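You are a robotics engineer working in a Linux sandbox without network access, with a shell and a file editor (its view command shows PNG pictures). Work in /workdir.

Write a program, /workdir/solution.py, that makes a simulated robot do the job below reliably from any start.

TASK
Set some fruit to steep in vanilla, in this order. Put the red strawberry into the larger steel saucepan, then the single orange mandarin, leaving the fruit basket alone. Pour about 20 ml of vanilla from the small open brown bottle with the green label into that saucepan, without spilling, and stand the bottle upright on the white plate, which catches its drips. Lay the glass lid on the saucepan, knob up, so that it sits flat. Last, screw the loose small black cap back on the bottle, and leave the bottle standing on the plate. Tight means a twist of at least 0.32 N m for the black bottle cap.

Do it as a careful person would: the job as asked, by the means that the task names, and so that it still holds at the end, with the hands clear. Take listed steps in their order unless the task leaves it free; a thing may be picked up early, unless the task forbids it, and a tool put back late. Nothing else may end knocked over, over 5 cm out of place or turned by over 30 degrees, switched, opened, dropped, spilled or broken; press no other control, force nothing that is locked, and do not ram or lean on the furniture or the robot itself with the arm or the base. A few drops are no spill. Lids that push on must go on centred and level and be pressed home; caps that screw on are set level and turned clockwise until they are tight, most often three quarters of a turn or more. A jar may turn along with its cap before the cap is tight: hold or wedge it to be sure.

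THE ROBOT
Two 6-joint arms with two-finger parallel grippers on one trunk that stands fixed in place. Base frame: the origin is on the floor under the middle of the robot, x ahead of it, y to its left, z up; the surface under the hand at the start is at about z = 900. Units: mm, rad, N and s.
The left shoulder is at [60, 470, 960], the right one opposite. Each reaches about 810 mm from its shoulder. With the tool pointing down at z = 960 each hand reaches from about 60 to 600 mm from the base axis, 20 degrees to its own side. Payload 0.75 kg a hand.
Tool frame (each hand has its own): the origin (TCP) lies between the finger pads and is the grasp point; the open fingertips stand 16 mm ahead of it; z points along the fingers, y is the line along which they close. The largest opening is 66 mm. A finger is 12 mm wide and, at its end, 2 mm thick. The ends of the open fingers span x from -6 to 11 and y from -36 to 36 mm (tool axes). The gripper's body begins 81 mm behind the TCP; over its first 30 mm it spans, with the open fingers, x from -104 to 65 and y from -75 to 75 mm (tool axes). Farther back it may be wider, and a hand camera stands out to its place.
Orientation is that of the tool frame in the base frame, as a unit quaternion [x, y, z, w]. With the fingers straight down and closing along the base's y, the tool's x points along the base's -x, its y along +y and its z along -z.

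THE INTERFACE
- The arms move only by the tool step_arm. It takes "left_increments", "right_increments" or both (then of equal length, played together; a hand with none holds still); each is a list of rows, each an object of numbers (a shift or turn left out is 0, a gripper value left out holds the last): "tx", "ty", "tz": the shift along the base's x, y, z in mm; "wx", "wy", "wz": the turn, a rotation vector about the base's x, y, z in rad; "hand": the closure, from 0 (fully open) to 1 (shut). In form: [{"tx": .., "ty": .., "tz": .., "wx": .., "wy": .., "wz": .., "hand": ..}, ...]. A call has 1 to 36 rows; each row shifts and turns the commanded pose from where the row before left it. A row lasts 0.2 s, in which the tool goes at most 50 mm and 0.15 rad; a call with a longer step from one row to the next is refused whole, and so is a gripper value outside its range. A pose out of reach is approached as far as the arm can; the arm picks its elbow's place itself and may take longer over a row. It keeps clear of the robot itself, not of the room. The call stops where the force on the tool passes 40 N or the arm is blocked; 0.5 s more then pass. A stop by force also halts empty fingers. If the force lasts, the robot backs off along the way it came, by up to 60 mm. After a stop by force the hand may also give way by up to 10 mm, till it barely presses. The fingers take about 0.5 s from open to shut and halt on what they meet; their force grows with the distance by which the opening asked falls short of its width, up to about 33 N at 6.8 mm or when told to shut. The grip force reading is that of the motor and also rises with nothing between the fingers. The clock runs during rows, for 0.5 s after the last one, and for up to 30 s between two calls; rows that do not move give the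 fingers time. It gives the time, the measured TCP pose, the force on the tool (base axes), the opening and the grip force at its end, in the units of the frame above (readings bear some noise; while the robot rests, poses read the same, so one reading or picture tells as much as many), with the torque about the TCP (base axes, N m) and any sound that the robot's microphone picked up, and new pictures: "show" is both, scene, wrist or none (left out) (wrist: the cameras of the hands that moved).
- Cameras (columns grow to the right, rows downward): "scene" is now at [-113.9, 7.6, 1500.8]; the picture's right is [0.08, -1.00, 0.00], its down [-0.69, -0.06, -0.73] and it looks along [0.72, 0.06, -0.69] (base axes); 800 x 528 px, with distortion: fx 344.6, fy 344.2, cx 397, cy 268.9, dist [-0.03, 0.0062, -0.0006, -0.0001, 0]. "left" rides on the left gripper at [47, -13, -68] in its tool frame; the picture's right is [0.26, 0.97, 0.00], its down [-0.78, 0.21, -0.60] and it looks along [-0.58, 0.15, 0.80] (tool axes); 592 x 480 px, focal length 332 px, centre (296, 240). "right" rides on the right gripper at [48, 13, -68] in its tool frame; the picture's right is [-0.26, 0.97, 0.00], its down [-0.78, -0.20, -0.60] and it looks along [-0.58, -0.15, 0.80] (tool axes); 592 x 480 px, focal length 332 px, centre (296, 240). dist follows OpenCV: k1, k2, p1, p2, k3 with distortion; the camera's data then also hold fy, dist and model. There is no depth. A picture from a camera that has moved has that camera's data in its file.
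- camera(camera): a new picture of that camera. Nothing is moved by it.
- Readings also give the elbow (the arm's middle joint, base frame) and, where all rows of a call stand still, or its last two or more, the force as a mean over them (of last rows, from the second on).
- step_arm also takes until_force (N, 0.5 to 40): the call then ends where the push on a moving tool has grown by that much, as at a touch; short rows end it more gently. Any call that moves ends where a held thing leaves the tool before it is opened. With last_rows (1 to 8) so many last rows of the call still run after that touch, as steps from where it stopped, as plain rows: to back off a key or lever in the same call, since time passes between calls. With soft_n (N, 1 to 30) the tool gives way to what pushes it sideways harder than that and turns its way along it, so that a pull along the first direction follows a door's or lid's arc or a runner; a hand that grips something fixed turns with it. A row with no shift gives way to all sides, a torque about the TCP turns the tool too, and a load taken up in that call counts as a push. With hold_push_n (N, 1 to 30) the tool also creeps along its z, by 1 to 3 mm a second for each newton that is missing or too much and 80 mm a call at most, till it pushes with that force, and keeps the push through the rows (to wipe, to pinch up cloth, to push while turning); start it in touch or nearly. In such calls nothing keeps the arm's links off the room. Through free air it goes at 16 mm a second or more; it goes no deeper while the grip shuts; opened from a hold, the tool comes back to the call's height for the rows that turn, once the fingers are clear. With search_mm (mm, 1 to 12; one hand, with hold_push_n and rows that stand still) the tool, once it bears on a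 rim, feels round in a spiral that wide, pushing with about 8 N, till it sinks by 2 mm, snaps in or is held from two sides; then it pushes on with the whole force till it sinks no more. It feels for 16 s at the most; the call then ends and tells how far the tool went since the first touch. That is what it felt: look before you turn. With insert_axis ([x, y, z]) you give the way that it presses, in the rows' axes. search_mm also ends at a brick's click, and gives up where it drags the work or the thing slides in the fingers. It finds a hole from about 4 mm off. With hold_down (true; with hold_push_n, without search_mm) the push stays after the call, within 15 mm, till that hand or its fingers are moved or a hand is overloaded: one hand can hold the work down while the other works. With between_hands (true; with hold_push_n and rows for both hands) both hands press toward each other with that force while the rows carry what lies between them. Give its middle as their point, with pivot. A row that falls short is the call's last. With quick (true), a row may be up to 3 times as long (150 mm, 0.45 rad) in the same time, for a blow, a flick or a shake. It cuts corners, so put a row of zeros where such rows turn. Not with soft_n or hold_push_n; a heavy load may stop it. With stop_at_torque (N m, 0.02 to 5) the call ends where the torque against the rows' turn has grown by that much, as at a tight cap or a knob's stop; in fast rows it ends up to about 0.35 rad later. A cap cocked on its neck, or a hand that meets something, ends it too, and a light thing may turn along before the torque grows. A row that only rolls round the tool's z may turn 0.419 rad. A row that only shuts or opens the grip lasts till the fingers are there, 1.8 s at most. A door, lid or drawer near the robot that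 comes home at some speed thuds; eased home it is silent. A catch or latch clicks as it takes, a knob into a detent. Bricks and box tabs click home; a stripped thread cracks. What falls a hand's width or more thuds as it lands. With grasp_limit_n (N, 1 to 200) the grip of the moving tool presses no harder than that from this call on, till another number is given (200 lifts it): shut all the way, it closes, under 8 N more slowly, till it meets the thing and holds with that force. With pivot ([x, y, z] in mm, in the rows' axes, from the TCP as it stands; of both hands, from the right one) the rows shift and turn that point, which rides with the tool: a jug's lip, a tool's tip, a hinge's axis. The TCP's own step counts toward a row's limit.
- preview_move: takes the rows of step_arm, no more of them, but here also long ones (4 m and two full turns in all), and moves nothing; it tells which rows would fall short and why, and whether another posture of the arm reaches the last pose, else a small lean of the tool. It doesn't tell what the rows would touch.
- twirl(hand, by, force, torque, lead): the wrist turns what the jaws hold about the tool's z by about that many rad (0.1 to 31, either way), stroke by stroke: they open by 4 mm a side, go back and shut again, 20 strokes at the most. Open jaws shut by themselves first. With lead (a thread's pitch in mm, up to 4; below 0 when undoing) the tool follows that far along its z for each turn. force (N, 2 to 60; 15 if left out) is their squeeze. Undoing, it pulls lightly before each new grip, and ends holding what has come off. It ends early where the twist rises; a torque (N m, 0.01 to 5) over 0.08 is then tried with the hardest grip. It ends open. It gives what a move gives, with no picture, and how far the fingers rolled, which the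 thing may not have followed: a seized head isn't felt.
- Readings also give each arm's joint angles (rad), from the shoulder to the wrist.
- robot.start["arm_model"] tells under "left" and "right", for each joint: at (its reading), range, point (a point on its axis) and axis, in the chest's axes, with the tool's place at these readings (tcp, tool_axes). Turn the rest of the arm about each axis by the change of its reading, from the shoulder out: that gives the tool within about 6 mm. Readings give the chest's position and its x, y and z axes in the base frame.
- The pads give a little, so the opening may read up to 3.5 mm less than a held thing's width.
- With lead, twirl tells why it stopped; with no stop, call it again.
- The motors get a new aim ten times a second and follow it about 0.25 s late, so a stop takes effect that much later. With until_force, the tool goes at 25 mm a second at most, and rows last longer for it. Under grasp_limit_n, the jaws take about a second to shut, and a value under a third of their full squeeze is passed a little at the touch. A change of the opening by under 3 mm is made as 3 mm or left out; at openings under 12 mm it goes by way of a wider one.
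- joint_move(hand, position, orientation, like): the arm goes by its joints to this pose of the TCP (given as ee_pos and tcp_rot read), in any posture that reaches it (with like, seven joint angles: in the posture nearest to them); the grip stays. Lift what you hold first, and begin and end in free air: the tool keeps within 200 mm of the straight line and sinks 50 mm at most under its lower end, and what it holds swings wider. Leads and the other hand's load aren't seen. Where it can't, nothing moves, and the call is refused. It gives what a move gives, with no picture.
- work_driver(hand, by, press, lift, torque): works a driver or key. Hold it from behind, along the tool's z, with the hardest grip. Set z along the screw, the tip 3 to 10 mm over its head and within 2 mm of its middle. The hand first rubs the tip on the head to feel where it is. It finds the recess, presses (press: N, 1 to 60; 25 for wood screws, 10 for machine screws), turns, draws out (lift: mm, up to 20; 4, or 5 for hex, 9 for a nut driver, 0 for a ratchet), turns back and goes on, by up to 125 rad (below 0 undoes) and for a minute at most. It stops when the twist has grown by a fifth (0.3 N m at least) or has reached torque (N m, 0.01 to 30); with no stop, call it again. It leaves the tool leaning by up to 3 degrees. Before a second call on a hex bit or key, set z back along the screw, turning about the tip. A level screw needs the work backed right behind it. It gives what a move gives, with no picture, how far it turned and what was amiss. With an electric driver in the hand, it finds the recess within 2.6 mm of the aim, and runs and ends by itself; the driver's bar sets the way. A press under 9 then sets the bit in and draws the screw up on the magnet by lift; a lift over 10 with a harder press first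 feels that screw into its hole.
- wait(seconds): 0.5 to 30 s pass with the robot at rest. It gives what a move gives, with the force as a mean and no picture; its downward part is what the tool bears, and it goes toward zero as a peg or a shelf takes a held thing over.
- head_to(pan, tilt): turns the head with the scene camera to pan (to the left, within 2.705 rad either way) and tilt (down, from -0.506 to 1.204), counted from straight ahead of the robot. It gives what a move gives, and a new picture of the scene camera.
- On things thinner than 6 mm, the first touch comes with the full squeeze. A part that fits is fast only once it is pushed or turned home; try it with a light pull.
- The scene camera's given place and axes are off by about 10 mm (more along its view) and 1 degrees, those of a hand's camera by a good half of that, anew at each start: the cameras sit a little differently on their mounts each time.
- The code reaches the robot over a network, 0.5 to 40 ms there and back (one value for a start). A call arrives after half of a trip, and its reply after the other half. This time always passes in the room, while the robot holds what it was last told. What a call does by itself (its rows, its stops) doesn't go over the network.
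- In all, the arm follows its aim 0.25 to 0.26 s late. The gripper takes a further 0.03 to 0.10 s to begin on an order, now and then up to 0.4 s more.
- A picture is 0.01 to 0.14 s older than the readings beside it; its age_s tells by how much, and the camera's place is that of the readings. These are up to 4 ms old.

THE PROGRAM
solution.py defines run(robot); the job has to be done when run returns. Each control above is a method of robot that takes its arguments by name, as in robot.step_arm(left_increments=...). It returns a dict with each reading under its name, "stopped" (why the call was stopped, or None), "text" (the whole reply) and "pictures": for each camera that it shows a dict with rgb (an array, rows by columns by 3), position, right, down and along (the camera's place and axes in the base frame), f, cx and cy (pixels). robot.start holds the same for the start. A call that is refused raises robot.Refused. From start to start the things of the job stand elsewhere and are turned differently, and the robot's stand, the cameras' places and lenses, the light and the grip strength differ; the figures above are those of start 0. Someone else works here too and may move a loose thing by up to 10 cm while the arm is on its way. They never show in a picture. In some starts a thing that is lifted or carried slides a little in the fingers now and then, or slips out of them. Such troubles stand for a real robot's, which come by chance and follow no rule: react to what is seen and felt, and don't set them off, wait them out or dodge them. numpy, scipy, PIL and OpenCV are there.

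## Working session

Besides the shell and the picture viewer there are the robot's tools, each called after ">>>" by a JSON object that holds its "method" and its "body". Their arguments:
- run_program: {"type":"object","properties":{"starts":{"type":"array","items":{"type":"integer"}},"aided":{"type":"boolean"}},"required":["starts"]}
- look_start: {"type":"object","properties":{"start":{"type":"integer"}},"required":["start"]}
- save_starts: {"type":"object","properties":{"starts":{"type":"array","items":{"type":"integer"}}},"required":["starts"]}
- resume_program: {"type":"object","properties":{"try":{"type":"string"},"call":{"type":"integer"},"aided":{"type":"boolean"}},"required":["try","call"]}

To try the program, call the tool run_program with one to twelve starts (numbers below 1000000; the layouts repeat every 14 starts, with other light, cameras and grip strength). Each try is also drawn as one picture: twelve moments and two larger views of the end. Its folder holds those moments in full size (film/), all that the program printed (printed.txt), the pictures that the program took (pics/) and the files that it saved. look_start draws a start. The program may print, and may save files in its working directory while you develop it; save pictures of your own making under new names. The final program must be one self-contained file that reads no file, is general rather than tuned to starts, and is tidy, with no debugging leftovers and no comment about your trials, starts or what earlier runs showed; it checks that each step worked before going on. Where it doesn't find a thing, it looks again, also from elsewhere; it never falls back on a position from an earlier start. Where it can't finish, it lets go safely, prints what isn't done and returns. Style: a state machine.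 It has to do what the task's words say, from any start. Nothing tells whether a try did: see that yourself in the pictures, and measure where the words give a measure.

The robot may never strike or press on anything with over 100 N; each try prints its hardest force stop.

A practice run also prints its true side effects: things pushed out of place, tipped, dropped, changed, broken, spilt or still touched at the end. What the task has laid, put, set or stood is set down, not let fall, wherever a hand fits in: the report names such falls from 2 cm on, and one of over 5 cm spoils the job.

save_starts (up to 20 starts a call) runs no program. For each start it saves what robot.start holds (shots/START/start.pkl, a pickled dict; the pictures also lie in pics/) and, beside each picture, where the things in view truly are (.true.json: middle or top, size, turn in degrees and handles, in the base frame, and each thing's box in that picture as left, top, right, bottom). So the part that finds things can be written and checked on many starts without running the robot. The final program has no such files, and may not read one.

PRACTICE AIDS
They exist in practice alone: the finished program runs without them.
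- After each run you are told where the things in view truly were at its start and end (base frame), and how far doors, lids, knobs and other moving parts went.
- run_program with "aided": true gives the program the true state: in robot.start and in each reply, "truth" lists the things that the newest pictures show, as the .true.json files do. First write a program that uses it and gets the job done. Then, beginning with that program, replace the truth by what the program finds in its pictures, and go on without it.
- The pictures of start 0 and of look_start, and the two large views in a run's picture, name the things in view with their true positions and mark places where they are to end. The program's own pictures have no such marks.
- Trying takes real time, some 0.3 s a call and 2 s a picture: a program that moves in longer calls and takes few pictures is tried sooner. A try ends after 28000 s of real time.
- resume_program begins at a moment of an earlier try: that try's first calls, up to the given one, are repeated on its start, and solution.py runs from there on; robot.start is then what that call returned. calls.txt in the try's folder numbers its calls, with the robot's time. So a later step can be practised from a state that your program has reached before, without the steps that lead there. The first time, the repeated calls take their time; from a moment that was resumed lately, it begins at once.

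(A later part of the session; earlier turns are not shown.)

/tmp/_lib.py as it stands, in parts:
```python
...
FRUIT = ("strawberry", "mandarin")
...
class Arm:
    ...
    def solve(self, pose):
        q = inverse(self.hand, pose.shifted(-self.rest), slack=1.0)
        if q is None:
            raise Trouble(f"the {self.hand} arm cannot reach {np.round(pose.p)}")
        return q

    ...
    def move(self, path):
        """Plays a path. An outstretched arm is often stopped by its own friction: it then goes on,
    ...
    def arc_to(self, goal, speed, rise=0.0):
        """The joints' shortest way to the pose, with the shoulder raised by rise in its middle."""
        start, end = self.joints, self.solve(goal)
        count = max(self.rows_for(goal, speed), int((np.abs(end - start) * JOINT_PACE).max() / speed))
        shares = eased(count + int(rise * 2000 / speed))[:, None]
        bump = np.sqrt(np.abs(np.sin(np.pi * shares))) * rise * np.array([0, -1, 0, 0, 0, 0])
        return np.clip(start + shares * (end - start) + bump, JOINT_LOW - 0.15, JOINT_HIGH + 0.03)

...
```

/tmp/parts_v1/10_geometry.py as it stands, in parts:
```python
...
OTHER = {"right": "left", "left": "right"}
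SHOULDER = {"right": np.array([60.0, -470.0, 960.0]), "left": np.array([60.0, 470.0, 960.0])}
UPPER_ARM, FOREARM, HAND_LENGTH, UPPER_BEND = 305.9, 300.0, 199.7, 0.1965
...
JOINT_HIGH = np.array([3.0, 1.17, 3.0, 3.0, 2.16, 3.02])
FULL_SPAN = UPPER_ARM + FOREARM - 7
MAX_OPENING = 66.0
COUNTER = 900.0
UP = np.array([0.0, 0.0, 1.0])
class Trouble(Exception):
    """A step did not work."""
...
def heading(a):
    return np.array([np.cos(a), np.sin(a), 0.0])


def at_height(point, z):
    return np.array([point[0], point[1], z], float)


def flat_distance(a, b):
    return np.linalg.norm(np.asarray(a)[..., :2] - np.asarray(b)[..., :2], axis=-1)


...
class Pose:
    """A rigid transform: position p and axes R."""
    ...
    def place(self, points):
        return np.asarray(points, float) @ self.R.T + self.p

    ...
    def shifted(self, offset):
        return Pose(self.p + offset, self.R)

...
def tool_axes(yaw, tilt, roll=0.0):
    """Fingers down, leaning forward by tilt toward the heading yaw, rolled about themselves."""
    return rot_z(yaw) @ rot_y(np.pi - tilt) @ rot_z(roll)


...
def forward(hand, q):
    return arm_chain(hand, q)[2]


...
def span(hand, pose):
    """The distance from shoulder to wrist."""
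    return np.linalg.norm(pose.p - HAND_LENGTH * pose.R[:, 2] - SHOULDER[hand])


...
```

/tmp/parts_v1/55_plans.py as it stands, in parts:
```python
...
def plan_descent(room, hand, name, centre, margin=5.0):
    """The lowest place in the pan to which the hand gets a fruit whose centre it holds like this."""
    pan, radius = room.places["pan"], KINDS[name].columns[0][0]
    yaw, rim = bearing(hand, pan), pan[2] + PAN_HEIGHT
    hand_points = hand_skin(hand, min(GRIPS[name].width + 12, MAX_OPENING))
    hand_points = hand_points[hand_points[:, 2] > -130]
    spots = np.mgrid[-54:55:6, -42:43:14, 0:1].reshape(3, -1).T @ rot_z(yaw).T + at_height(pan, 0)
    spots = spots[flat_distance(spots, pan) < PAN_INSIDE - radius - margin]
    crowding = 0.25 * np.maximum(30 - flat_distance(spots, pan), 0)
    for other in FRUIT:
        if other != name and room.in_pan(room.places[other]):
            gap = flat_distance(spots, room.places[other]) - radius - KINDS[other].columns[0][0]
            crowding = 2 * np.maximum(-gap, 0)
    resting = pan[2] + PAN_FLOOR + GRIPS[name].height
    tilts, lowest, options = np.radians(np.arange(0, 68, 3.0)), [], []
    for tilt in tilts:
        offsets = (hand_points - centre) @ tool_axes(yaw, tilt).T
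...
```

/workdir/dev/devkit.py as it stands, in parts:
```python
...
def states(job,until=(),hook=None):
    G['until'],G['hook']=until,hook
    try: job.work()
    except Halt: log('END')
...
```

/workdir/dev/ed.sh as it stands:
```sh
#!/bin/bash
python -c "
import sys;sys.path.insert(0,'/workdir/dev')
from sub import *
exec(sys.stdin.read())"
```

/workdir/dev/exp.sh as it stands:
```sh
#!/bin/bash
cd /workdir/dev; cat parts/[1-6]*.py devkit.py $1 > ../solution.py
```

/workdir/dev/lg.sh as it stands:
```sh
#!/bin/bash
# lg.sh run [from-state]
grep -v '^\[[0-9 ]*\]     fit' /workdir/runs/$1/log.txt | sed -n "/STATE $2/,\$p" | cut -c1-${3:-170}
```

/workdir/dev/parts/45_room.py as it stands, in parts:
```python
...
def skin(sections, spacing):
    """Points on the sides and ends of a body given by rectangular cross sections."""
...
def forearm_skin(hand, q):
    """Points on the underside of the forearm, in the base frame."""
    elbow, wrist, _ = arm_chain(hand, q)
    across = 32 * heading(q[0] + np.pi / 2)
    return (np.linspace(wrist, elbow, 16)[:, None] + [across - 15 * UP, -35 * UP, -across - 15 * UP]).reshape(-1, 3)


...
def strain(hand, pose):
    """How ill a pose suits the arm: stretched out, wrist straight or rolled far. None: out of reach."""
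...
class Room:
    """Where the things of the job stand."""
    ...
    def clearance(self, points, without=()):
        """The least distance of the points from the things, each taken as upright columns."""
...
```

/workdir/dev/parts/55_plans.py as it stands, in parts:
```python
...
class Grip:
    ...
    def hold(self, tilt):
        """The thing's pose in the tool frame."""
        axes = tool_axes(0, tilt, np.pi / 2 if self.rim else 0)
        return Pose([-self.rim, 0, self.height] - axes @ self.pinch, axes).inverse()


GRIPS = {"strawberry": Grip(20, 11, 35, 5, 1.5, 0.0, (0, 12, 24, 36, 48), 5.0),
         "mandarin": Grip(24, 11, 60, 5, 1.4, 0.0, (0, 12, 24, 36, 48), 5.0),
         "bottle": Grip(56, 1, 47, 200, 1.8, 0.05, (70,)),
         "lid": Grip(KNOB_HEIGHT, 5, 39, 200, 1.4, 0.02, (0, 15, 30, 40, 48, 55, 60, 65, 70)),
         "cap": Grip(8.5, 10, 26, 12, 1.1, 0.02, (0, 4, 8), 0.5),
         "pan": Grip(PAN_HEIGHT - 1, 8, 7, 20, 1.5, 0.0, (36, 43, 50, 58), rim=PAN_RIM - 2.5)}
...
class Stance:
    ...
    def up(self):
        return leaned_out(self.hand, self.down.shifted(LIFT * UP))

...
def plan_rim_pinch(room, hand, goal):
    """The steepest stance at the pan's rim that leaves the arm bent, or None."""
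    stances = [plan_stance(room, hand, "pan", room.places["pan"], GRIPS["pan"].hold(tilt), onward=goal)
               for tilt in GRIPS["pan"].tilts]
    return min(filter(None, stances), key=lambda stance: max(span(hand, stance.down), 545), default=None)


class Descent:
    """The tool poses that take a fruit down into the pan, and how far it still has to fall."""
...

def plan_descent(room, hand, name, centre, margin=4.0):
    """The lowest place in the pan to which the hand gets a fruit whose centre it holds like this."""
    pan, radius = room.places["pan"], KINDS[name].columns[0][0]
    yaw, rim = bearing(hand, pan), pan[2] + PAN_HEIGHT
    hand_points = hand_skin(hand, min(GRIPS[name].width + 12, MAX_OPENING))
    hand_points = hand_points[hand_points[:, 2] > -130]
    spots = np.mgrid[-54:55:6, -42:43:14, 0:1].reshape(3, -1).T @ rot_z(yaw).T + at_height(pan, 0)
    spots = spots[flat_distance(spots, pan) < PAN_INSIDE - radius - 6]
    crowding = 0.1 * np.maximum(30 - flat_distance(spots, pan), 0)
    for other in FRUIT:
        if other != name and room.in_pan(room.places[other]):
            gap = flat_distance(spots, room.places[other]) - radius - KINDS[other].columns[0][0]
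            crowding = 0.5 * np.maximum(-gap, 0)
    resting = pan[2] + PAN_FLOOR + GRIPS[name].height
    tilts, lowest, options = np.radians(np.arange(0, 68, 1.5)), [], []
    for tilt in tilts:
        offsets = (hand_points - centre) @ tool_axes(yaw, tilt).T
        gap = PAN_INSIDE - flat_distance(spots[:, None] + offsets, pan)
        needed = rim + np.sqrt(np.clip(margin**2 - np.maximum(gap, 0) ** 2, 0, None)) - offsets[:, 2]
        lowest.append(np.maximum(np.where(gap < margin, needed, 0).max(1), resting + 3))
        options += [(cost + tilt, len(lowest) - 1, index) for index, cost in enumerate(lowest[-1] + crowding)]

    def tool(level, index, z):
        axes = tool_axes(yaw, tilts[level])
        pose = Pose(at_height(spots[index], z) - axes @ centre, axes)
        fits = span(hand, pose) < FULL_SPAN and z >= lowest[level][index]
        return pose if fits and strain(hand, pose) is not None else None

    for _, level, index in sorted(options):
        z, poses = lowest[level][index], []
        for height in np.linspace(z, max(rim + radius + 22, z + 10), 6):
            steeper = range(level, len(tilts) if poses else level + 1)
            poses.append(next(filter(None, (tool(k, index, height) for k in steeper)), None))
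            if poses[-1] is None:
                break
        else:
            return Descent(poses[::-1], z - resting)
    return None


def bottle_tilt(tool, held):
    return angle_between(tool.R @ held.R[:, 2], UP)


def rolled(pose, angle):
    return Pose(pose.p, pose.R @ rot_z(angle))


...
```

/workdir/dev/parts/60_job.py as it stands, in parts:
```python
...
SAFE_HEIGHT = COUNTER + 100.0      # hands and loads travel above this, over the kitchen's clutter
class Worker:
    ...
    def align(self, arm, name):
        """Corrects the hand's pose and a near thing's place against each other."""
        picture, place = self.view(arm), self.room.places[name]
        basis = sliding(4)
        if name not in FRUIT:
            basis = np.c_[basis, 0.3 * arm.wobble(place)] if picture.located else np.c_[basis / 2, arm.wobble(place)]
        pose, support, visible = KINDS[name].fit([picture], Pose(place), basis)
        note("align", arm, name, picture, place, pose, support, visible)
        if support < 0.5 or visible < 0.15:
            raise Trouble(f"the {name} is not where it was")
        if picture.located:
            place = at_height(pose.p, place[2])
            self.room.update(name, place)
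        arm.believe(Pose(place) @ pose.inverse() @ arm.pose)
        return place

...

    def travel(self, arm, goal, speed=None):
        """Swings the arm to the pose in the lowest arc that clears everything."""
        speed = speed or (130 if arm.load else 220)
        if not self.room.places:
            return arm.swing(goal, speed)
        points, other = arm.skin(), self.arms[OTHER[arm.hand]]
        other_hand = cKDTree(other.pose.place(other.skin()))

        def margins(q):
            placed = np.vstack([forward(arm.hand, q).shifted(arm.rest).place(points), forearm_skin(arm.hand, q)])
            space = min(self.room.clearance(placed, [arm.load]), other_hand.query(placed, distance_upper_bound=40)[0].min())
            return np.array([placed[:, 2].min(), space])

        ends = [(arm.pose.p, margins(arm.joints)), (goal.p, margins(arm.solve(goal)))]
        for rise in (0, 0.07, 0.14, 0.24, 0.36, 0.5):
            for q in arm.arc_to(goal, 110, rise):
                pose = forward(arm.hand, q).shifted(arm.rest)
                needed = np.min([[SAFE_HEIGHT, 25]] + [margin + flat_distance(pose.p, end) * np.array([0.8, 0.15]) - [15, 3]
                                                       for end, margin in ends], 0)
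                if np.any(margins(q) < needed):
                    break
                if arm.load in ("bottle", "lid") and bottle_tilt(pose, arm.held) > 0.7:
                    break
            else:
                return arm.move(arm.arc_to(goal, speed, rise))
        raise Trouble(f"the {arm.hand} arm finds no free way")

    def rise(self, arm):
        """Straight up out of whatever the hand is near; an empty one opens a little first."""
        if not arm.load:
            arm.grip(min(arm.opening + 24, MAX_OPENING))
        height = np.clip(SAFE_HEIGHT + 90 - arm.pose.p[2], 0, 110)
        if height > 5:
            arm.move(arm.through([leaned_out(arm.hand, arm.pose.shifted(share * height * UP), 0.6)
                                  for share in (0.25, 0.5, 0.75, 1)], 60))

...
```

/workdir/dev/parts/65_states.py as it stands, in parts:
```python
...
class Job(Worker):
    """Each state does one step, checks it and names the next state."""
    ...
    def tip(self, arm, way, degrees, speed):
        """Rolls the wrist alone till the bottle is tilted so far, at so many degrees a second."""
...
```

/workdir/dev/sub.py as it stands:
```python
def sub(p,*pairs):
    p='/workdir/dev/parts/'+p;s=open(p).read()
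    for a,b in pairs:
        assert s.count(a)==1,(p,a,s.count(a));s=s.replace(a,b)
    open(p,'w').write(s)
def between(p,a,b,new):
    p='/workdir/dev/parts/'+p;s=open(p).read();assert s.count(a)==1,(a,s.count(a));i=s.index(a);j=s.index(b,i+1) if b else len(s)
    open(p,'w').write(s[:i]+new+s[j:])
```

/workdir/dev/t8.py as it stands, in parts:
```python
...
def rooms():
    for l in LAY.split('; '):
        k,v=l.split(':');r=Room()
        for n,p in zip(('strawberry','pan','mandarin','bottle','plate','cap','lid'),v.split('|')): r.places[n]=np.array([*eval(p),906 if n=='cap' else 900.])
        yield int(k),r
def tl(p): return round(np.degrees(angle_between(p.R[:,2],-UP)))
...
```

```bash
cd /workdir/dev; ./lg.sh 030_start3 draw_pan 150 | grep -v -e 'settled' -e 'align straw' -e 'align mand' | head -80; echo; ./lg.sh 030_start7 draw_pan 150 | grep -v -e 'settled' -e 'align straw' -e 'align mand' | head -70
```

```text
[43 59] STATE draw_pan
[45 78]   sight pan [608.9  25.3 900. ] truth ([693.0, 30.0, 949.0], 0, 0.0) [684]
[48 82]   align pan True [-0.4  0.   0.6] [-0.1 -0.   0. ] 0.97 0.64 ([693.0, 30.0, 949.0], 0, 0.0)
[51 85]   align pan True [0.1 0.1 0.8] [-0.1 -0.   0. ] 0.90 0.56 ([693.0, 30.0, 949.0], 0, 0.0)
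[55 92] TRUTH moved saucepan [693.0, 30.0, 949.0] [690.0, 23.0, 949.0] 0 tcp [array([ 353.7, -425.9, 1171.3]), array([535. ,  80.1, 997.7])]
[55 92]   took pan left w4.4 tilt 36 [ 0.  -0.9  1.3] [ 0.5 -0.3 -0.7]
[56 94] TRUTH moved saucepan [690.0, 23.0, 949.0] [658.0, 33.0, 949.0] 0 tcp [array([ 353.7, -425.9, 1171.3]), array([535.7,  81.5, 996.9])]
[56 94]   drew w4.1 [-2.   0.8 -0.1] [-0.2  0.2  0.2]
[58 98] STATE draw_pan
[60 101]   sight pan [574.1  35.8 900. ] truth ([658.0, 33.0, 949.0], 0, -5.0) [591]
[61 101] STATE take_fruit
[64 107]   sight strawberry [ 317.2 -247.9  900. ] truth ([320.0, -243.0, 922.0], 0) [2028]
[73 119]   took strawberry right w35.7 tilt 24 [ 0.3 -1.1  0.3] [-0.2  0.1 -0.5]
[79 126]   lowered strawberry [-0.7 -1.9 -1.6] [-0.4  0.4 -0.3]
[82 130] STATE take_fruit
[85 137]   sight strawberry [406.7   3.9 906. ] truth ([409.0, 8.0, 928.0], 0) [969]
[94 149]   took strawberry left w33.0 tilt 24 [-1.  -1.9  2.9] [-0.  -0.   0.3]
[96 151] STATE lower_fruit
[99 154]   align pan True [ 0.2 -0.1  0.3] [-0. -0. -0.] 0.81 0.22 ([658.0, 33.0, 949.0], 0, -5.0)
[101 157] STOP stopped in row 4 (left hand): the force on the tool passed its limit at 40 N (the readings are  spans [503, 600]
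[103 160]   descended fall 20 [ 0.4 -0.2  0.8] [ 0.3  0.2 -0.2]
[104 162] TRUTH moved strawberry [599.0, 18.0, 945.0] [613.0, 1.0, 928.0] 43 tcp [array([ 354.1, -426.4, 1167.1]), array([598.8,  14.8, 951.8])]
[105 164] STOP stopped in row 6 (left hand): the force on the tool passed its limit at 40 N (the readings are  spans [503, 597]
[107 166] STOP stopped in row 3 (left hand): the force on the tool passed its limit at 40 N (the readings are  spans [503, 599]
[108 169] STOP stopped in row 10 (left hand): the force on the tool passed its limit at 40 N (the readings are spans [503, 599]
[109 171] STOP stopped in row 12 (left hand): the force on the tool passed its limit at 40 N (the readings are spans [503, 600]
[110 174] STOP stopped in row 12 (left hand): the force on the tool passed its limit at 40 N (the readings are spans [503, 598]
[111 176] STOP stopped in row 10 (left hand): the force on the tool passed its limit at 40 N (the readings are spans [503, 598]
[112 178] STOP stopped in row 7 (left hand): the force on the tool passed its limit at 40 N (the readings are  spans [503, 598]
[112 178] TROUBLE lower_fruit the left arm was stopped: stopped in row 7 (left hand): the force on the tool passed its limit at 40 N (the readings are
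[112 178] STATE recover
[114 181] STATE take_fruit
[115 183] STOP stopped in row 4 (left hand): the force on the tool passed its limit at 40 N (the readings are  spans [503, 596]
[117 184]   sight strawberry [609.1  -2.4 904. ] truth ([613.0, 1.0, 928.0], 43) [1315]
[117 184] STATE take_fruit
[119 190]   sight mandarin [564.4 176.4 900. ] truth ([566.0, 181.0, 923.0], 0) [1848]
[129 202]   took mandarin left w58.1 tilt 24 [-0.   0.9 -1.8] [0.1 0.1 0. ]
[131 204] STATE lower_fruit
[132 204] TROUBLE lower_fruit the left arm finds no free way
[132 204] STATE recover
[134 208] STATE lower_fruit
[137 213]   sight pan [574.2  35.9 900. ] truth ([658.0, 33.0, 949.0], 0, -5.0) [862]
[141 221]   align pan True [ 0.1 -0.  -0. ] [-0.  0.  0.] 1.00 0.23 ([658.0, 33.0, 949.0], 0, -5.0)
[145 226] STOP stopped in row 2 (left hand): the force on the tool passed its limit at 40 N (the readings are  spans [503, 598]
[147 229]   descended fall 25 [ 0.8 -1.5 -2.2] [ 0.2  0.3 -0.1]
[148 231] TRUTH moved mandarin [570.0, 44.0, 956.0] [573.0, 42.0, 928.0] 0 tcp [array([ 354.6, -425.7, 1167.6]), array([568.4,  41.7, 969.6])]
[149 233] STOP stopped in row 9 (left hand): the force on the tool passed its limit at 40 N (the readings are  spans [503, 593]
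[151 236] STOP stopped in row 3 (left hand): the force on the tool passed its limit at 40 N (the readings are  spans [503, 596]
[153 246] STOP stopped in row 7 (left hand): the force on the tool passed its limit at 40 N (the readings are  spans [503, 602]
[155 248]   sight mandarin [572.4  35.6 904. ] truth ([573.0, 42.0, 928.0], 0) [1967]
[155 248] STATE take_bottle
[155 248] END

[43 61] STATE draw_pan
[45 79]   sight pan [614.4  15.7 900. ] truth ([698.0, 15.0, 949.0], 0, -1.0) [849]
[47 83] TRUTH moved saucepan [698.0, 15.0, 949.0] [721.0, -33.0, 949.0] 0 tcp [array([ 353.2, -428.1, 1165.2]), array([ 524.9,   91.4, 1073.1])]
[48 83]   align pan True [-1.8 -3.8  1.1] [-0.3  0.   0. ] 0.08 0.69 ([721.0, -33.0, 949.0], 0, -2.0)
[48 83] TROUBLE draw_pan the pan is not where it was
[48 83] STATE recover
[51 88] STATE draw_pan
[53 91]   sight pan [637.7 -30.  900. ] truth ([721.0, -33.0, 949.0], 0, -2.0) [1065]
[56 95]   align pan True [ 0.3  0.  -0. ] [ 0.  -0.1 -0. ] 0.82 0.71 ([721.0, -33.0, 949.0], 0, -2.0)
[60 99]   align pan True [ 0.1 -0.4 -0. ] [-0.1 -0.  -0. ] 0.72 0.72 ([721.0, -33.0, 949.0], 0, -2.0)
[66 108] TRUTH moved saucepan [721.0, -33.0, 949.0] [724.0, -34.0, 949.0] 0 tcp [array([ 352. , -428.3, 1166.4]), array([547.2,  -8.3, 996.4])]
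[66 108]   took pan left w4.0 tilt 58 [ 0.1  0.8 -0.6] [ 0.7  0.4 -0.3]
[67 112] TRUTH moved saucepan [724.0, -34.0, 949.0] [660.0, 18.0, 949.0] 0 tcp [array([ 352. , -428.3, 1166.4]), array([546.9,  -9.7, 996.6])]
[67 112]   drew w3.7 [ 0.1  3.  -3.8] [-0.8  0.4  1.1]
[69 116] STATE draw_pan
[72 123]   sight pan [576.5  29.5 900. ] truth ([660.0, 18.0, 949.0], 0, -8.0) [354]
[73 123] STATE take_fruit
[75 127]   sight strawberry [ 331.2 -235.5  900. ] truth ([329.0, -232.0, 922.0], 0) [1662]
[84 140]   took strawberry right w33.6 tilt 0 [ 0.6 -0.5  2.9] [-0.  -0.1  0.2]
[90 148]   lowered strawberry [ 0.5  0.  -0. ] [-0.1  0.   0.3]
[93 151] STATE take_fruit
[95 153]   sight strawberry [375.9 -20.5 906. ] truth ([377.0, -17.0, 928.0], 0) [690]
[109 175]   took strawberry left w35.4 tilt 12 [ 1.  -1.   3.7] [ 0.3 -0.  -0.3]
[111 176] STATE lower_fruit
[114 180]   align pan False [0.5 0.7 0.5] [-0.  -0.   0.1] 0.91 0.28 ([660.0, 18.0, 949.0], 0, -8.0)
[122 190]   descended fall 25 [-0.4 -0.  -2.2] [ 0.4  0.1 -0.3]
[123 192] TRUTH moved strawberry [611.0, 18.0, 954.0] [602.0, 46.0, 921.0] 97 tcp [array([ 352.1, -427.7, 1167.6]), array([611.2,  18.8, 958.4])]
[125 196] STOP stopped in row 6 (left hand): the force on the tool passed its limit at 40 N (the readings are  spans [501, 599]
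[128 205]   sight strawberry [599.9  43.5 904. ] truth ([602.0, 46.0, 921.0], 97) [1113]
[128 205] STATE take_fruit
[130 211]   sight mandarin [551.9 243.4 900. ] truth ([556.0, 245.0, 923.0], 0) [1424]
[141 224]   took mandarin left w58.4 tilt 12 [-1.   0.5 -1. ] [ 0.1 -0.1 -0.1]
[143 226] STATE lower_fruit
[146 229]   align pan True [-0.5  0.8 -0.4] [ 0.1  0.  -0. ] 0.95 0.17 ([660.0, 18.0, 949.0], 0, -8.0)
[148 232] STOP stopped in row 3 (left hand): the force on the tool passed its limit at 40 N (the readings are  spans [501, 601]
[155 241]   descended fall 17 [ 0.8  1.3 -2.6] [0.7 0.9 0.3]
[156 243] TRUTH moved mandarin [609.0, -1.0, 950.0] [614.0, -1.0, 928.0] 0 tcp [array([ 352.2, -427.1, 1167.1]), array([605. ,   3.2, 960.6])]
[159 251]   sight mandarin [621.7 -16.3 904. ] truth ([614.0, -1.0, 928.0], 0) [1383]
[159 251] STATE take_bottle
[159 251] END
```

```bash
cd /workdir/dev; ./ed.sh <<'E'
between('55_plans.py','    def tool(level, index, z):','def bottle_tilt','''    def tool(level, index, z):
        axes = tool_axes(yaw, tilts[level])
        return Pose(at_height(spots[index], z) - axes @ centre, axes)

    def way_out(level, index):
        """On its way up the hand leans and draws back as soon as it can, which eases the arm."""
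        z = lowest[level][index]
        poses = [tool(level, index, z)]
        for height in np.linspace(z, max(rim + radius + 22, z + 20), 8)[1:]:
            near = [(k, j) for k in range(level, min(level + 4, len(tilts)))
                    for j in np.flatnonzero(flat_distance(spots, spots[index]) < 7) if height > lowest[k][j] + 2]
            level, index = min(near, key=lambda choice: max(span(hand, tool(*choice, height)), EASY_SPAN)
                               + 0.1 * choice[0] + 0.01 * flat_distance(spots[choice[1]], pan))
            poses.append(tool(level, index, height))
        return poses

    for _, level, index in sorted(options):
        if span(hand, tool(level, index, lowest[level][index])) < FULL_SPAN - 2:
            poses = way_out(level, index)
            if all(span(hand, pose) < FULL_SPAN and strain(hand, pose) is not None for pose in poses):
                return Descent(poses[::-1], lowest[level][index] - resting)
    return None


''')
sub('55_plans.py',('crowding = 0.5 *','crowding = 0.25 *'),('max(span(hand, stance.down), 545)','max(span(hand, stance.down), EASY_SPAN)'),('margin=4.0','margin=3.5'))
sub('10_geometry.py',('FULL_SPAN = UPPER_ARM + FOREARM - 7\n','FULL_SPAN, EASY_SPAN = UPPER_ARM + FOREARM - 7, 550.0    # from shoulder to wrist\n'))
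between('60_job.py','    def travel(self','    def rise(self','''    def travel(self, arm, goal, speed=None):
        """Swings the arm to the pose; where something is in the way, it first goes straight up."""
        speed = speed or (130 if arm.load else 220)
        rise = self.free_arc(arm, goal) if self.room.places else 0.0
        if rise is None:
            self.rise(arm)
            rise = self.free_arc(arm, goal)
        if rise is None:
            raise Trouble(f"the {arm.hand} arm finds no free way")
        arm.move(arm.arc_to(goal, speed, rise))

    def free_arc(self, arm, goal):
        """The least rise of the shoulder with which the swing to the pose clears everything, or None."""
        points, other = arm.skin(), self.arms[OTHER[arm.hand]]
        other_hand = cKDTree(other.pose.place(other.skin()))

        def margins(q):
            placed = np.vstack([forward(arm.hand, q).shifted(arm.rest).place(points), forearm_skin(arm.hand, q)])
            apart = other_hand.query(placed, distance_upper_bound=40)[0].min()
            return np.array([placed[:, 2].min(), min(self.room.clearance(placed, [arm.load]), apart)])

        def is_free(q):
            pose = forward(arm.hand, q).shifted(arm.rest)
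            needed = [margin + flat_distance(pose.p, end) * np.array([0.8, 0.15]) - [15, 3] for end, margin in ends]
            level = arm.load not in ("bottle", "lid") or bottle_tilt(pose, arm.held) < 0.7
            return level and np.all(margins(q) >= np.min(needed + [[SAFE_HEIGHT, 25]], 0))

        ends = [(arm.pose.p, margins(arm.joints)), (goal.p, margins(arm.solve(goal)))]
        return next((rise for rise in (0, 0.07, 0.14, 0.24, 0.36, 0.5)
                     if all(map(is_free, arm.arc_to(goal, 110, rise)))), None)

''')
E
cat > t27.py <<'E'
from lib import *
from t8 import rooms,tl
R=dict(rooms())
room=Room();room.places=dict(R[5].places)
for d in (600,640,660,670,680,690,720,760):
    pan=room.places['pan']=at_height(SHOULDER['left']+d*heading(-0.67),900)
    for n in FRUIT:
        c=GRIPS[n].hold(0).place(GRIPS[n].height*UP);t=time.time();D=plan_descent(room,'left',n,c);t=time.time()-t
        print(d,n[0],'%.0f %.1fs'%(D.fall,t),[(round(span('left',p)),tl(p),round((p.place(c)-pan)@heading(-0.67))) for p in D.poses[::-1]],round((D.poses[-1].place(c)-pan)@heading(0.9)))
E
python t27.py
```

```text
600 s 3 0.2s [(597, 1, -30), (580, 6, -36), (564, 10, -42), (548, 15, -48), (549, 16, -48), (545, 20, -48), (547, 21, -48), (549, 23, -48)] 0
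600 m 3 0.1s [(595, 18, 30), (578, 23, 24), (561, 27, 18), (545, 32, 12), (546, 32, 6), (547, 32, 0), (549, 32, -6), (546, 33, -12)] 0
640 s 3 0.2s [(595, 32, 42), (578, 36, 36), (567, 40, 36), (556, 45, 36), (545, 48, 30), (545, 48, 24), (545, 48, 18), (546, 48, 12)] 0
640 m 3 0.1s [(595, 29, 30), (584, 33, 30), (567, 38, 24), (551, 42, 18), (546, 44, 12), (546, 44, 6), (547, 44, 0), (549, 44, -6)] 0
660 s 6 0.2s [(595, 39, 48), (588, 40, 42), (577, 45, 42), (566, 48, 36), (555, 51, 30), (550, 52, 24), (549, 52, 18), (549, 52, 12)] 0
660 m 9 0.1s [(595, 36, 36), (584, 40, 36), (573, 45, 36), (562, 48, 30), (547, 52, 24), (547, 52, 18), (547, 52, 12), (547, 52, 6)] 0
670 s 15 0.2s [(595, 38, 30), (589, 42, 36), (578, 47, 36), (568, 51, 36), (557, 54, 30), (547, 57, 24), (545, 57, 18), (545, 57, 12)] 14
670 m 12 0.1s [(596, 39, 36), (590, 42, 36), (584, 45, 36), (568, 50, 30), (553, 54, 24), (547, 56, 18), (547, 56, 12), (547, 56, 6)] 0
680 s 20 0.2s [(597, 42, 36), (590, 45, 36), (579, 50, 36), (574, 52, 36), (563, 56, 30), (548, 60, 24), (546, 60, 18), (545, 60, 12)] 14
680 m 20 0.1s [(593, 45, 42), (587, 48, 42), (577, 52, 42), (568, 57, 42), (554, 62, 36), (548, 63, 30), (546, 63, 24), (545, 63, 18)] 0
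690 s 28 0.2s [(595, 48, 42), (590, 52, 48), (580, 57, 48), (571, 62, 48), (561, 65, 42), (554, 66, 36), (548, 68, 30), (546, 68, 24)] 0
690 m 24 0.1s [(595, 48, 42), (598, 48, 42), (588, 52, 42), (578, 57, 42), (564, 62, 36), (550, 66, 30), (548, 66, 24), (547, 66, 18)] 0
720 s 43 0.2s [(593, 39, -24), (580, 42, -30), (563, 47, -36), (546, 51, -42), (549, 51, -42), (547, 51, -48), (545, 51, -54), (549, 51, -54)] 0
720 m 40 0.1s [(594, 40, -18), (577, 45, -24), (560, 50, -30), (548, 52, -36), (546, 52, -42), (550, 52, -42), (549, 54, -42), (549, 56, -42)] 0
760 s 57 0.2s [(594, 47, -42), (580, 50, -48), (563, 54, -54), (552, 58, -54), (547, 62, -54), (549, 62, -54), (547, 63, -54), (550, 63, -54)] 0
760 m 54 0.2s [(595, 48, -36), (578, 52, -42), (567, 57, -42), (557, 62, -42), (548, 66, -42), (547, 68, -42), (550, 68, -42), (552, 68, -42)] 0
```

```bash
cd /workdir/dev; ./ed.sh <<'E'
sub('60_job.py',('if support < 0.5 or visible < 0.15:','if support < 0.5 or visible < 0.12:'))
E
cat > e21.py <<'E'
def body(job,spy):
    def dose(self,arm,watcher,way): self.done.add('poured');self.tip(arm,way,60,30)
    Job.dose=dose
    states(job)
E
./exp.sh e21.py
```

```text
(no output)
```

>>> {"method": "run_program", "body": {"starts": [14,22,15,16], "aided": true}}

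```text
start 14: the program ran to its end; ended at 554 s after 354 calls; force stops 6, the hardest at 40 N; side effects: none; picture: runs/031_start14/film.png
truly, at the start (base frame, mm): strawberry middle [351.0, -232.0, 922.0], turned 55.0 degrees; saucepan middle [693.0, 30.0, 949.0], turned 0.0 degrees; mandarin middle [563.0, 234.0, 923.0], turned -156.0 degrees; vanilla extract bottle middle [431.0, -210.0, 962.0], turned -119.0 degrees; side plate middle [395.0, -10.0, 910.0], turned -90.0 degrees; saucepan lid middle [401.0, 246.0, 929.0], turned -12.0 degrees; silicone spatula middle [430.0, 500.0, 906.0], turned -90.0 degrees; black bottle cap middle [395.0, -62.0, 914.0], turned -90.0 degrees
truly, at the end (base frame, mm): strawberry middle [624.0, 4.0, 927.0], turned 75.0 degrees; saucepan middle [668.0, 36.0, 949.0], turned -10.0 degrees; mandarin middle [568.0, 72.0, 927.0], turned -91.0 degrees; vanilla extract bottle middle [394.0, -11.0, 968.0], turned -120.0 degrees; side plate middle [395.0, -10.0, 910.0], turned -90.0 degrees; saucepan lid middle [587.0, 52.0, 1015.0], turned -107.0 degrees; silicone spatula middle [430.0, 500.0, 906.0], turned -90.0 degrees; ramekin middle [650.0, -410.0, 923.0], turned -90.0 degrees; top baking drawer middle [495.0, 365.0, 756.0], slid to 0.0 (shut 0.0, open 380.0); black bottle cap middle [394.0, -11.0, 1025.0], turned 157.0 degrees; whisk middle [730.0, -290.0, 927.0], turned 3.0 degrees
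truly, parts that move: hob power key slides from 0 (shut) to 2 (open) mm: -0 at the start, -0 to -0 on the way, -0 at the end; hob plus key slides from 0 (shut) to 2 (open) mm: -0 at the start, -0 to -0 on the way, -0 at the end; top baking drawer slides from 0 (shut) to 380 (open) mm: 0 at the start, 0 to 0 on the way, 0 at the end; dial turns from 0 (shut) to 355 (open) degrees: 0 at the start, 0 to 0 on the way, 0 at the end; front right ring key slides from 0 (shut) to 2 (open) mm: -0 at the start, -0 to -0 on the way, -0 at the end; second baking drawer slides from 0 (shut) to 380 (open) mm: 0 at the start, 0 to 0 on the way, 0 at the end; hob minus key slides from 0 (shut) to 2 (open) mm: -0 at the start, -0 to -0 on the way, -0 at the end; back right ring key slides from 0 (shut) to 2 (open) mm: -0 at the start, -0 to -0 on the way, -0 at the end
lower_fruit: the left arm was stopped: stopped in row 4 (left hand): the force on the tool passed its limit at 40 N (the readings are from after the stop); the commanded pose is now the measured one
lay_lid: the left arm was stopped: stopped in row 8 (left hand): the held thing left the tool; the commanded pose is now the measured one
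Done, with about 0 ml poured.
sim 554 s, real 794 s

start 22: the program ran to its end; ended at 468 s after 290 calls; force stops 0; side effects: none; picture: runs/031_start22/film.png
truly, at the start (base frame, mm): strawberry middle [424.0, -285.0, 922.0], turned -128.0 degrees; saucepan middle [693.0, -20.0, 949.0], turned 0.0 degrees; mandarin middle [569.0, 125.0, 923.0], turned 4.0 degrees; vanilla extract bottle middle [541.0, -335.0, 962.0], turned 170.0 degrees; side plate middle [373.0, -114.0, 910.0], turned 18.0 degrees; saucepan lid middle [390.0, 205.0, 929.0], turned 176.0 degrees; black bottle cap middle [422.0, -98.0, 914.0], turned 18.0 degrees; silicone spatula middle [430.0, 450.0, 906.0], turned -90.0 degrees
truly, at the end (base frame, mm): strawberry middle [610.0, -62.0, 921.0], turned 140.0 degrees; saucepan middle [652.0, -31.0, 949.0], turned 5.0 degrees; mandarin middle [603.0, -3.0, 928.0], turned -8.0 degrees; vanilla extract bottle middle [373.0, -114.0, 968.0], turned -168.0 degrees; side plate middle [373.0, -114.0, 910.0], turned 18.0 degrees; saucepan lid middle [569.0, -37.0, 1015.0], turned -104.0 degrees; silicone spatula middle [430.0, 450.0, 906.0], turned -90.0 degrees; black bottle cap middle [373.0, -114.0, 1025.0], turned 116.0 degrees; ramekin middle [650.0, -460.0, 923.0], turned -90.0 degrees; hob power key middle [644.0, 455.0, 903.0], slid to -0.0 (shut 0.0, open 2.0); hob plus key middle [644.0, 492.0, 903.0], slid to -0.0 (shut 0.0, open 2.0); hob minus key middle [644.0, 520.0, 903.0], slid to -0.0 (shut 0.0, open 2.0); back right ring key middle [644.0, 557.0, 903.0], slid to -0.0 (shut 0.0, open 2.0); front right ring key middle [644.0, 583.0, 903.0], slid to -0.0 (shut 0.0, open 2.0); back left ring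 key middle [644.0, 609.0, 903.0], slid to -0.0 (shut 0.0, open 2.0); whisk middle [730.0, -340.0, 927.0], turned 3.0 degrees
truly, parts that move: hob power key slides from 0 (shut) to 2 (open) mm: -0 at the start, -0 to -0 on the way, -0 at the end; hob plus key slides from 0 (shut) to 2 (open) mm: -0 at the start, -0 to -0 on the way, -0 at the end; hob minus key slides from 0 (shut) to 2 (open) mm: -0 at the start, -0 to -0 on the way, -0 at the end; back right ring key slides from 0 (shut) to 2 (open) mm: -0 at the start, -0 to -0 on the way, -0 at the end; front right ring key slides from 0 (shut) to 2 (open) mm: -0 at the start, -0 to -0 on the way, -0 at the end; back left ring key slides from 0 (shut) to 2 (open) mm: -0 at the start, -0 to -0 on the way, -0 at the end; front left ring key slides from 0 (shut) to 2 (open) mm: -0 at the start, -0 to -0 on the way, -0 at the end; top baking drawer slides from 0 (shut) to 380 (open) mm: 0 at the start, 0 to 0 on the way, 0 at the end
Done, with about 0 ml poured.
sim 468 s, real 680 s

start 15: the program ran to its end; ended at 272 s after 153 calls; force stops 0; side effects: none; picture: runs/031_start15/film.png
truly, at the start (base frame, mm): strawberry middle [339.0, -162.0, 922.0], turned 32.0 degrees; saucepan middle [714.0, 128.0, 949.0], turned -7.0 degrees; mandarin middle [580.0, 300.0, 923.0], turned -90.0 degrees; vanilla extract bottle middle [408.0, -121.0, 962.0], turned 107.0 degrees; side plate middle [373.0, 76.0, 910.0], turned 176.0 degrees; saucepan lid middle [399.0, 334.0, 929.0], turned 1.0 degrees; black bottle cap middle [321.0, 80.0, 914.0], turned 176.0 degrees
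truly, at the end (base frame, mm): strawberry middle [686.0, 165.0, 921.0], turned -115.0 degrees; saucepan middle [714.0, 128.0, 949.0], turned -7.0 degrees; mandarin middle [672.0, 113.0, 928.0], turned -103.0 degrees; vanilla extract bottle middle [375.0, 76.0, 968.0], turned 166.0 degrees; side plate middle [373.0, 76.0, 910.0], turned 176.0 degrees; saucepan lid middle [399.0, 334.0, 929.0], turned 1.0 degrees; silicone spatula middle [430.0, 600.0, 906.0], turned -90.0 degrees; ramekin middle [650.0, -310.0, 923.0], turned -90.0 degrees; black bottle cap middle [321.0, 80.0, 914.0], turned 176.0 degrees; top baking drawer middle [495.0, 465.0, 756.0], slid to 0.0 (shut 0.0, open 380.0); measuring cup middle [704.0, 353.0, 928.0], turned -125.0 degrees
truly, parts that move: top baking drawer slides from 0 (shut) to 380 (open) mm: 0 at the start, 0 to 0 on the way, 0 at the end; dial turns from 0 (shut) to 355 (open) degrees: 0 at the start, 0 to 0 on the way, 0 at the end; hob power key slides from 0 (shut) to 2 (open) mm: -0 at the start, -0 to -0 on the way, -0 at the end; second baking drawer slides from 0 (shut) to 380 (open) mm: 0 at the start, 0 to 0 on the way, 0 at the end
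take_fruit: the fingers missed the strawberry
pour: the left arm finds no free way
pour: the left arm finds no free way
pour: the left arm finds no free way
pour: the left arm finds no free way
pour: the left arm finds no free way
pour: the left arm finds no free way
Not done: pour the vanilla; stand the bottle on the plate; lay the lid on the saucepan; screw the cap on; leave the bottle on the plate.
sim 272 s, real 345 s

start 16: the program ran to its end; ended at 237 s after 138 calls; force stops 1, the hardest at 40 N; side effects: none; picture: runs/031_start16/film.png
truly, at the start (base frame, mm): strawberry middle [374.0, 39.0, 922.0], turned -143.0 degrees; saucepan middle [693.0, 230.0, 949.0], turned 0.0 degrees; mandarin middle [556.0, 432.0, 923.0], turned -91.0 degrees; vanilla extract bottle middle [485.0, -83.0, 962.0], turned 14.0 degrees; side plate middle [395.0, 190.0, 910.0], turned -90.0 degrees; saucepan lid middle [420.0, 400.0, 929.0], turned -90.0 degrees; black bottle cap middle [395.0, 138.0, 914.0], turned -90.0 degrees; tea towel middle [520.0, -728.0, 903.0], its own corners [[345.0, -626.0, 901.0], [348.0, -631.0, 903.0], [354.0, -629.0, 904.0], [359.0, -629.0, 906.0]], 26% lying open
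truly, at the end (base frame, mm): saucepan middle [693.0, 230.0, 949.0], turned 0.0 degrees; mandarin middle [624.0, 225.0, 928.0], turned -110.0 degrees; vanilla extract bottle middle [394.0, 191.0, 968.0], turned 70.0 degrees; side plate middle [395.0, 190.0, 910.0], turned -90.0 degrees; saucepan lid middle [420.0, 400.0, 929.0], turned -90.0 degrees; silicone spatula middle [430.0, 700.0, 906.0], turned -90.0 degrees; black bottle cap middle [395.0, 138.0, 914.0], turned -90.0 degrees; tea towel middle [520.0, -728.0, 903.0], its own corners [[345.0, -626.0, 901.0], [348.0, -631.0, 903.0], [354.0, -629.0, 904.0], [359.0, -629.0, 906.0]], 26% lying open; ramekin middle [650.0, -210.0, 923.0], turned -90.0 degrees; measuring cup middle [704.0, 453.0, 928.0], turned -125.0 degrees
truly, parts that move: top baking drawer slides from 0 (shut) to 380 (open) mm: 0 at the start, 0 to 0 on the way, 0 at the end; dial turns from 0 (shut) to 355 (open) degrees: 0 at the start, 0 to 0 on the way, 0 at the end; hob minus key slides from 0 (shut) to 2 (open) mm: -0 at the start, -0 to -0 on the way, -0 at the end; back right ring key slides from 0 (shut) to 2 (open) mm: -0 at the start, -0 to -0 on the way, -0 at the end; second baking drawer slides from 0 (shut) to 380 (open) mm: 0 at the start, 0 to 0 on the way, 0 at the end
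pour: the left arm finds no free way
pour: the left arm finds no free way
pour: the left arm finds no free way
pour: the left arm finds no free way
pour: the left arm finds no free way
pour: the left arm finds no free way
Not done: pour the vanilla; stand the bottle on the plate; lay the lid on the saucepan; screw the cap on; leave the bottle on the plate.
sim 237 s, real 315 s
```

```bash
cd /workdir/dev; ./lg.sh 031_start14 lower_fruit 170 | grep -v -e 'settled' -e 'align straw' -e 'align mand' -e stroke | head -120
```

```text
[95 157] STATE lower_fruit
[98 160]   align pan False [-2.7  1.2 -0.9] [0.1 0.5 0.1] 0.91 0.18 ([655.0, 42.0, 949.0], 0, -5.0)
[102 167]   descended fall 10 [ 1.4 -0.3  2.4] [0.3 0.1 0.1]
[103 169] TRUTH moved strawberry [608.0, 16.0, 931.0] [613.0, 12.0, 927.0] 0 tcp [array([ 356.6, -426.7, 1165.6]), array([609. ,  14.6, 942.8])]
[104 170] STOP stopped in row 4 (left hand): the force on the tool passed its limit at 40 N (the readings are  spans [503, 594]
[105 172] STOP stopped in row 8 (left hand): the force on the tool passed its limit at 40 N (the readings are  spans [503, 591]
[106 173] STOP stopped in row 4 (left hand): the force on the tool passed its limit at 40 N (the readings are  spans [503, 586]
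[107 174] STOP stopped in row 4 (left hand): the force on the tool passed its limit at 40 N (the readings are  spans [504, 585]
[107 174] TROUBLE lower_fruit the left arm was stopped: stopped in row 4 (left hand): the force on the tool passed its limit at 40 N (the readings are from after the stop
[107 174] STATE recover
[110 180] STATE take_fruit
[112 183]   sight strawberry [616.4 -13.4 904. ] truth ([614.0, 11.0, 927.0], 0) [1335]
[112 183] STATE take_fruit
[114 186]   sight mandarin [562.2 231.9 900. ] truth ([563.0, 234.0, 923.0], 0) [1660]
[123 196]   took mandarin left w59.8 tilt 12 [-0.4  0.1  2.8] [ 0.2 -0.2 -0.5]
[125 198] STATE lower_fruit
[128 201]   align pan False [-0.  -0.6  1.3] [-0.2 -0.   0. ] 0.94 0.14 ([655.0, 41.0, 949.0], 0, -4.0)
[132 207]   descended fall 14 [-0.4 -0.1  0.7] [ 0.6  0.2 -0. ]
[133 210] TRUTH moved mandarin [593.0, 30.0, 943.0] [554.0, 65.0, 927.0] 177 tcp [array([ 356.9, -427.3, 1165.5]), array([593.4,  28.7, 950.7])]
[134 211] STOP stopped in row 4 (left hand): the force on the tool passed its limit at 40 N (the readings are  spans [504, 593]
[137 223]   sight mandarin [552.5  63.3 904. ] truth ([554.0, 65.0, 927.0], 177) [1646]
[137 223] STATE take_bottle
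[140 231]   sight bottle [ 429.4 -210.8  900. ] truth ([431.0, -210.0, 962.0], 0) [2197]
[141 231]   pour options [(np.float64(3.6), 'right', -1, np.float64(-1.4)), (np.float64(3.4), 'right', 1, np.float64(1.4)), (np.float64(5.9), 'left', -1, np.float64(-1.5)
[143 237]   align bottle True [-0.4 -1.  -0.2] [ 0.1  0.2 -0.1] 0.87 0.67 ([431.0, -210.0, 962.0], 0)
[147 241]   align bottle True [ 0.   0.6 -0.2] [ 0.1  0.7 -0.3] 0.98 0.61 ([431.0, -210.0, 962.0], 0)
[149 244]   took bottle right w46.8 tilt 70 [-1.2 -0.1 -0.3] [ 0.  -0.1  0.5]
[151 245]   hold bottle w46.8 [0.7 0.4 0.6] [ 0.  -0.4  0. ] 0.82 0.60 True ([429.0, -210.0, 977.0], 1)
[151 245] STATE pour
[154 251]   sight pan [571.9  44.4 900. ] truth ([656.0, 40.0, 949.0], 0, -4.0) [2060]
[156 256]   hold bottle w46.5 [ 0.5 -0.1 -0.8] [ 0.  -0.1 -0. ] 0.89 0.60 False ([507.0, 70.0, 1069.0], 8)
[158 257]   sight pan [572.1  44.6 900. ] truth ([656.0, 40.0, 949.0], 0, -4.0) [2303]
[163 267] STATE stand_bottle
[165 274]   sight plate [394.1 -11.4 900. ] truth ([395.0, -10.0, 910.0], 0) [1331]
[166 274]   sight cap [394.  -63.6 906. ] truth ([395.0, -62.0, 914.0], 0) [1486]
[170 282]   hold bottle w45.5 [ 1.4  0.2 -1.9] [-0.1 -1.7  0.4] 0.82 0.53 False ([369.0, 13.0, 998.0], 2)
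[173 286]   lowered bottle [-0.2  0.4 -0.3] [-0.1  0.1  0.1]
[176 290]   align bottle False [-0.6 -0.3  0.1] [ 0.2  0.6 -0.3] 1.01 0.57 ([369.0, 15.0, 968.0], 0)
[176 290] STATE take_lid
[179 297]   sight lid [400.5 244.6 900. ] truth ([401.0, 246.0, 929.0], 0) [1804]
[182 301]   align lid True [ 0.1  1.  -0.7] [-0.1  0.   0.1] 0.82 1.00 ([401.0, 246.0, 929.0], 0)
[185 305]   align lid True [-0.4 -0.8  0. ] [ 0. -0. -0.] 0.68 1.00 ([401.0, 246.0, 929.0], 0)
[187 308]   took lid left w39.8 tilt 48 [-0.8 -1.7  0.3] [-0.3  0.1 -0.2]
[189 309]   hold lid w39.8 [-0.6  0.   0.8] [ 0.   0.1 -0. ] 0.74 0.71 True ([400.0, 245.0, 946.0], 1)
[189 309] STATE lay_lid
[192 315]   sight pan [572.2  44.5 900. ] truth ([656.0, 40.0, 949.0], 0, -4.0) [2033]
[193 318] STOP stopped in row 8 (left hand): the held thing left the tool; the commanded pose is now the measu spans [565, 472]
[193 318] TROUBLE lay_lid the left arm was stopped: stopped in row 8 (left hand): the held thing left the tool; the commanded pose is now the measured one
[193 318] STATE recover
[196 322] STATE take_lid
[199 331]   sight lid [444.8 204.2 900. ] truth ([446.0, 206.0, 929.0], 0) [1191]
[203 338]   align lid True [ 0.8  1.4 -0.9] [-0.2  0.2  0.1] 0.85 1.00 ([446.0, 206.0, 929.0], 0)
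[207 342]   align lid True [-0.7 -0.8 -0.1] [ 0.1  0.1 -0. ] 0.74 1.00 ([446.0, 206.0, 929.0], 0)
[209 345]   took lid left w40.0 tilt 48 [-0.4 -0.5 -0.2] [-0.1  0.3 -0. ]
[211 347]   hold lid w40.0 [ 1.7  0.1 -0.4] [-0.1  0.5  0.1] 0.69 0.72 True ([444.0, 205.0, 941.0], 2)
[211 347] STATE lay_lid
[214 355]   sight pan [572.5  44.9 900. ] truth ([656.0, 40.0, 949.0], 0, -4.0) [535]
[218 365]   sight pan [572.1  44.4 900. ] truth ([656.0, 40.0, 949.0], 0, -4.0) [2139]
[220 372]   lid seen [ -0.4  -0.3 107.2] [-0.4  0.2  0. ] 0.72 0.43 ([574.0, 46.0, 1036.0], 1)
[223 375]   lid seen [ 0.2  0.2 94.8] [-0.2 -0.   0. ] 0.75 0.45 ([574.0, 47.0, 1025.0], 1)
[224 377]   lowered lid [ 0.1  0.6 -2.3] [ 0.2  0.2 -0.3]
[225 377]   lid seen [ 0.8 -0.9 89. ] [-0.8  0.1  0. ] 0.71 0.47 ([575.0, 45.0, 1019.0], 1)
[226 380] TRUTH moved saucepan lid [575.0, 45.0, 1019.0] [574.0, 46.0, 1015.0] 0 tcp [array([ 489.6, -116.9, 1162.3]), array([ 571.9,   43.8, 1048.3])]
[228 381]   lid seen [ 1.  -0.1 86.1] [0.2 0.2 0. ] 0.75 0.69 ([574.0, 46.0, 1015.0], 0)
[228 381] STATE take_cap
[231 392]   sight cap [394.1 -62.8 906. ] truth ([395.0, -62.0, 914.0], 0) [1372]
[234 398]   align cap True [-0.4 -0.7 -0.5] [-0.1  0.  -0. ] 0.98 1.00 ([395.0, -62.0, 914.0], 0)
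[237 401]   align cap True [ 0.1 -0.1  0.1] [-0. -0.  0.] 0.96 1.00 ([395.0, -62.0, 914.0], 0)
[241 409]   took cap right w26.0 tilt 0 [ 0.3 -0.1  0.5] [-0.1 -0.1  0.2]
[243 410]   hold cap w26.0 [-0.1 -0.1  0.9] [ 0. -0.  0.] 1.00 0.57 True ([394.0, -63.0, 931.0], 1)
[243 410] STATE hold_bottle
[246 419]   sight plate [394.  -11.4 900. ] truth ([395.0, -10.0, 910.0], 0) [1447]
[248 421]   sight bottle [368.4  14.  906. ] truth ([369.0, 15.0, 968.0], 0) [1349]
[250 426]   align bottle False [ 1.8  3.3 -2.1] [0.9 0.3 0.3] 1.09 0.54 ([369.0, 15.0, 968.0], 0)
[254 430]   align bottle False [-1.3  0.9 -1. ] [-0.4  0.2 -0.1] 0.97 0.57 ([369.0, 15.0, 968.0], 0)
[256 433]   took bottle left w48.4 tilt 75 [-1.2  0.8 -1.7] [-0.3  0.3 -0. ]
[257 433]   hold bottle w48.4 [-1.2 -0.   0.2] [-0.  -0.3  0.1] 0.79 0.58 False ([370.0, 14.0, 968.0], 0)
[259 437]   shifted [373.7 -43.8 907.7] [371.6 -42.1 907.5]
[259 437] STATE seat_cap
[263 444]   mouth [ 368.7  -49.  1030.8] [-0.8 -0.2 -0.2] 0.63 2.00 ([372.0, -45.0, 969.0], 3)
[264 444]   hold cap w26.0 [-0.4  0.   5.9] [-0.  -0.3 -0. ] 0.93 0.65 True ([357.0, -29.0, 1061.0], 7)
[276 456]   seating [  0.5   0.3 -10.1] cap-bottle [-2. -3. 59.] tilts 3 3 yaws 77.0 -113.0 b [372.0, -45.0, 969.0]
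[277 458] STATE tighten_cap
[288 476] TRUTH moved black bottle cap [370.0, -47.0, 1027.0] [369.0, -49.0, 1030.0] 2 tcp [array([ 367.9,  -49.5, 1040.8]), array([371.2, -41.7, 973.2])]
[288 476] STOP stopped in row 13 (right hand): the force on the tool passed its limit at 40 N (the readings ar spans [584, 498]
[330 516] STOP stopped in row 12 (right hand): the torque grew by the amount asked; the commanded pose is now  spans [583, 498]
[337 521] STATE leave_bottle
[341 530] TRUTH moved saucepan [656.0, 40.0, 949.0] [665.0, 37.0, 949.0] 0 tcp [array([ 356.1, -426.8, 1168. ]), array([368.3, -43.8, 973.8])]
[341 530] TRUTH moved saucepan lid [574.0, 46.0, 1015.0] [583.0, 51.0, 1015.0] 0 tcp [array([ 356.1, -426.8, 1168. ]), array([368.3, -43.8, 973.8])]
[341 530] TRUTH moved black bottle cap [369.0, -48.0, 1025.0] [394.0, -10.0, 1035.0] 1 tcp [array([ 356.1, -426.8, 1168. ]), array([368.3, -43.8, 973.8])]
[344 533] TRUTH moved black bottle cap [393.0, -9.0, 1033.0] [402.0, -3.0, 1027.0] 4 tcp [array([ 355.5, -426.9, 1167.1]), array([393.9,  -8.2, 982.5])]
[346 534] TRUTH moved black bottle cap [401.0, -3.0, 1025.0] [395.0, -8.0, 1028.0] 1 tcp [array([ 355. , -427.6, 1167.2]), array([399.8,  -0.9, 974.1])]
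[347 536] TRUTH moved black bottle cap [395.0, -8.0, 1028.0] [396.0, -8.0, 1025.0] 1 tcp [array([ 355. , -427.6, 1167.2]), array([395.2,  -6.3, 975.9])]
[347 536]   shifted [394.6 -13.  907.8] [394.  -11.4 906. ]
[348 538] TRUTH moved black bottle cap [396.0, -8.0, 1025.0] [394.0, -11.0, 1025.0] 0 tcp [array([ 355. , -427.6, 1167.2]), array([395.9,  -6.9, 974. ])]
[349 540] STATE inspect
[352 548]   sight bottle [393.2 -11.7 906. ] truth ([394.0, -11.0, 968.0], 0) [812]
```

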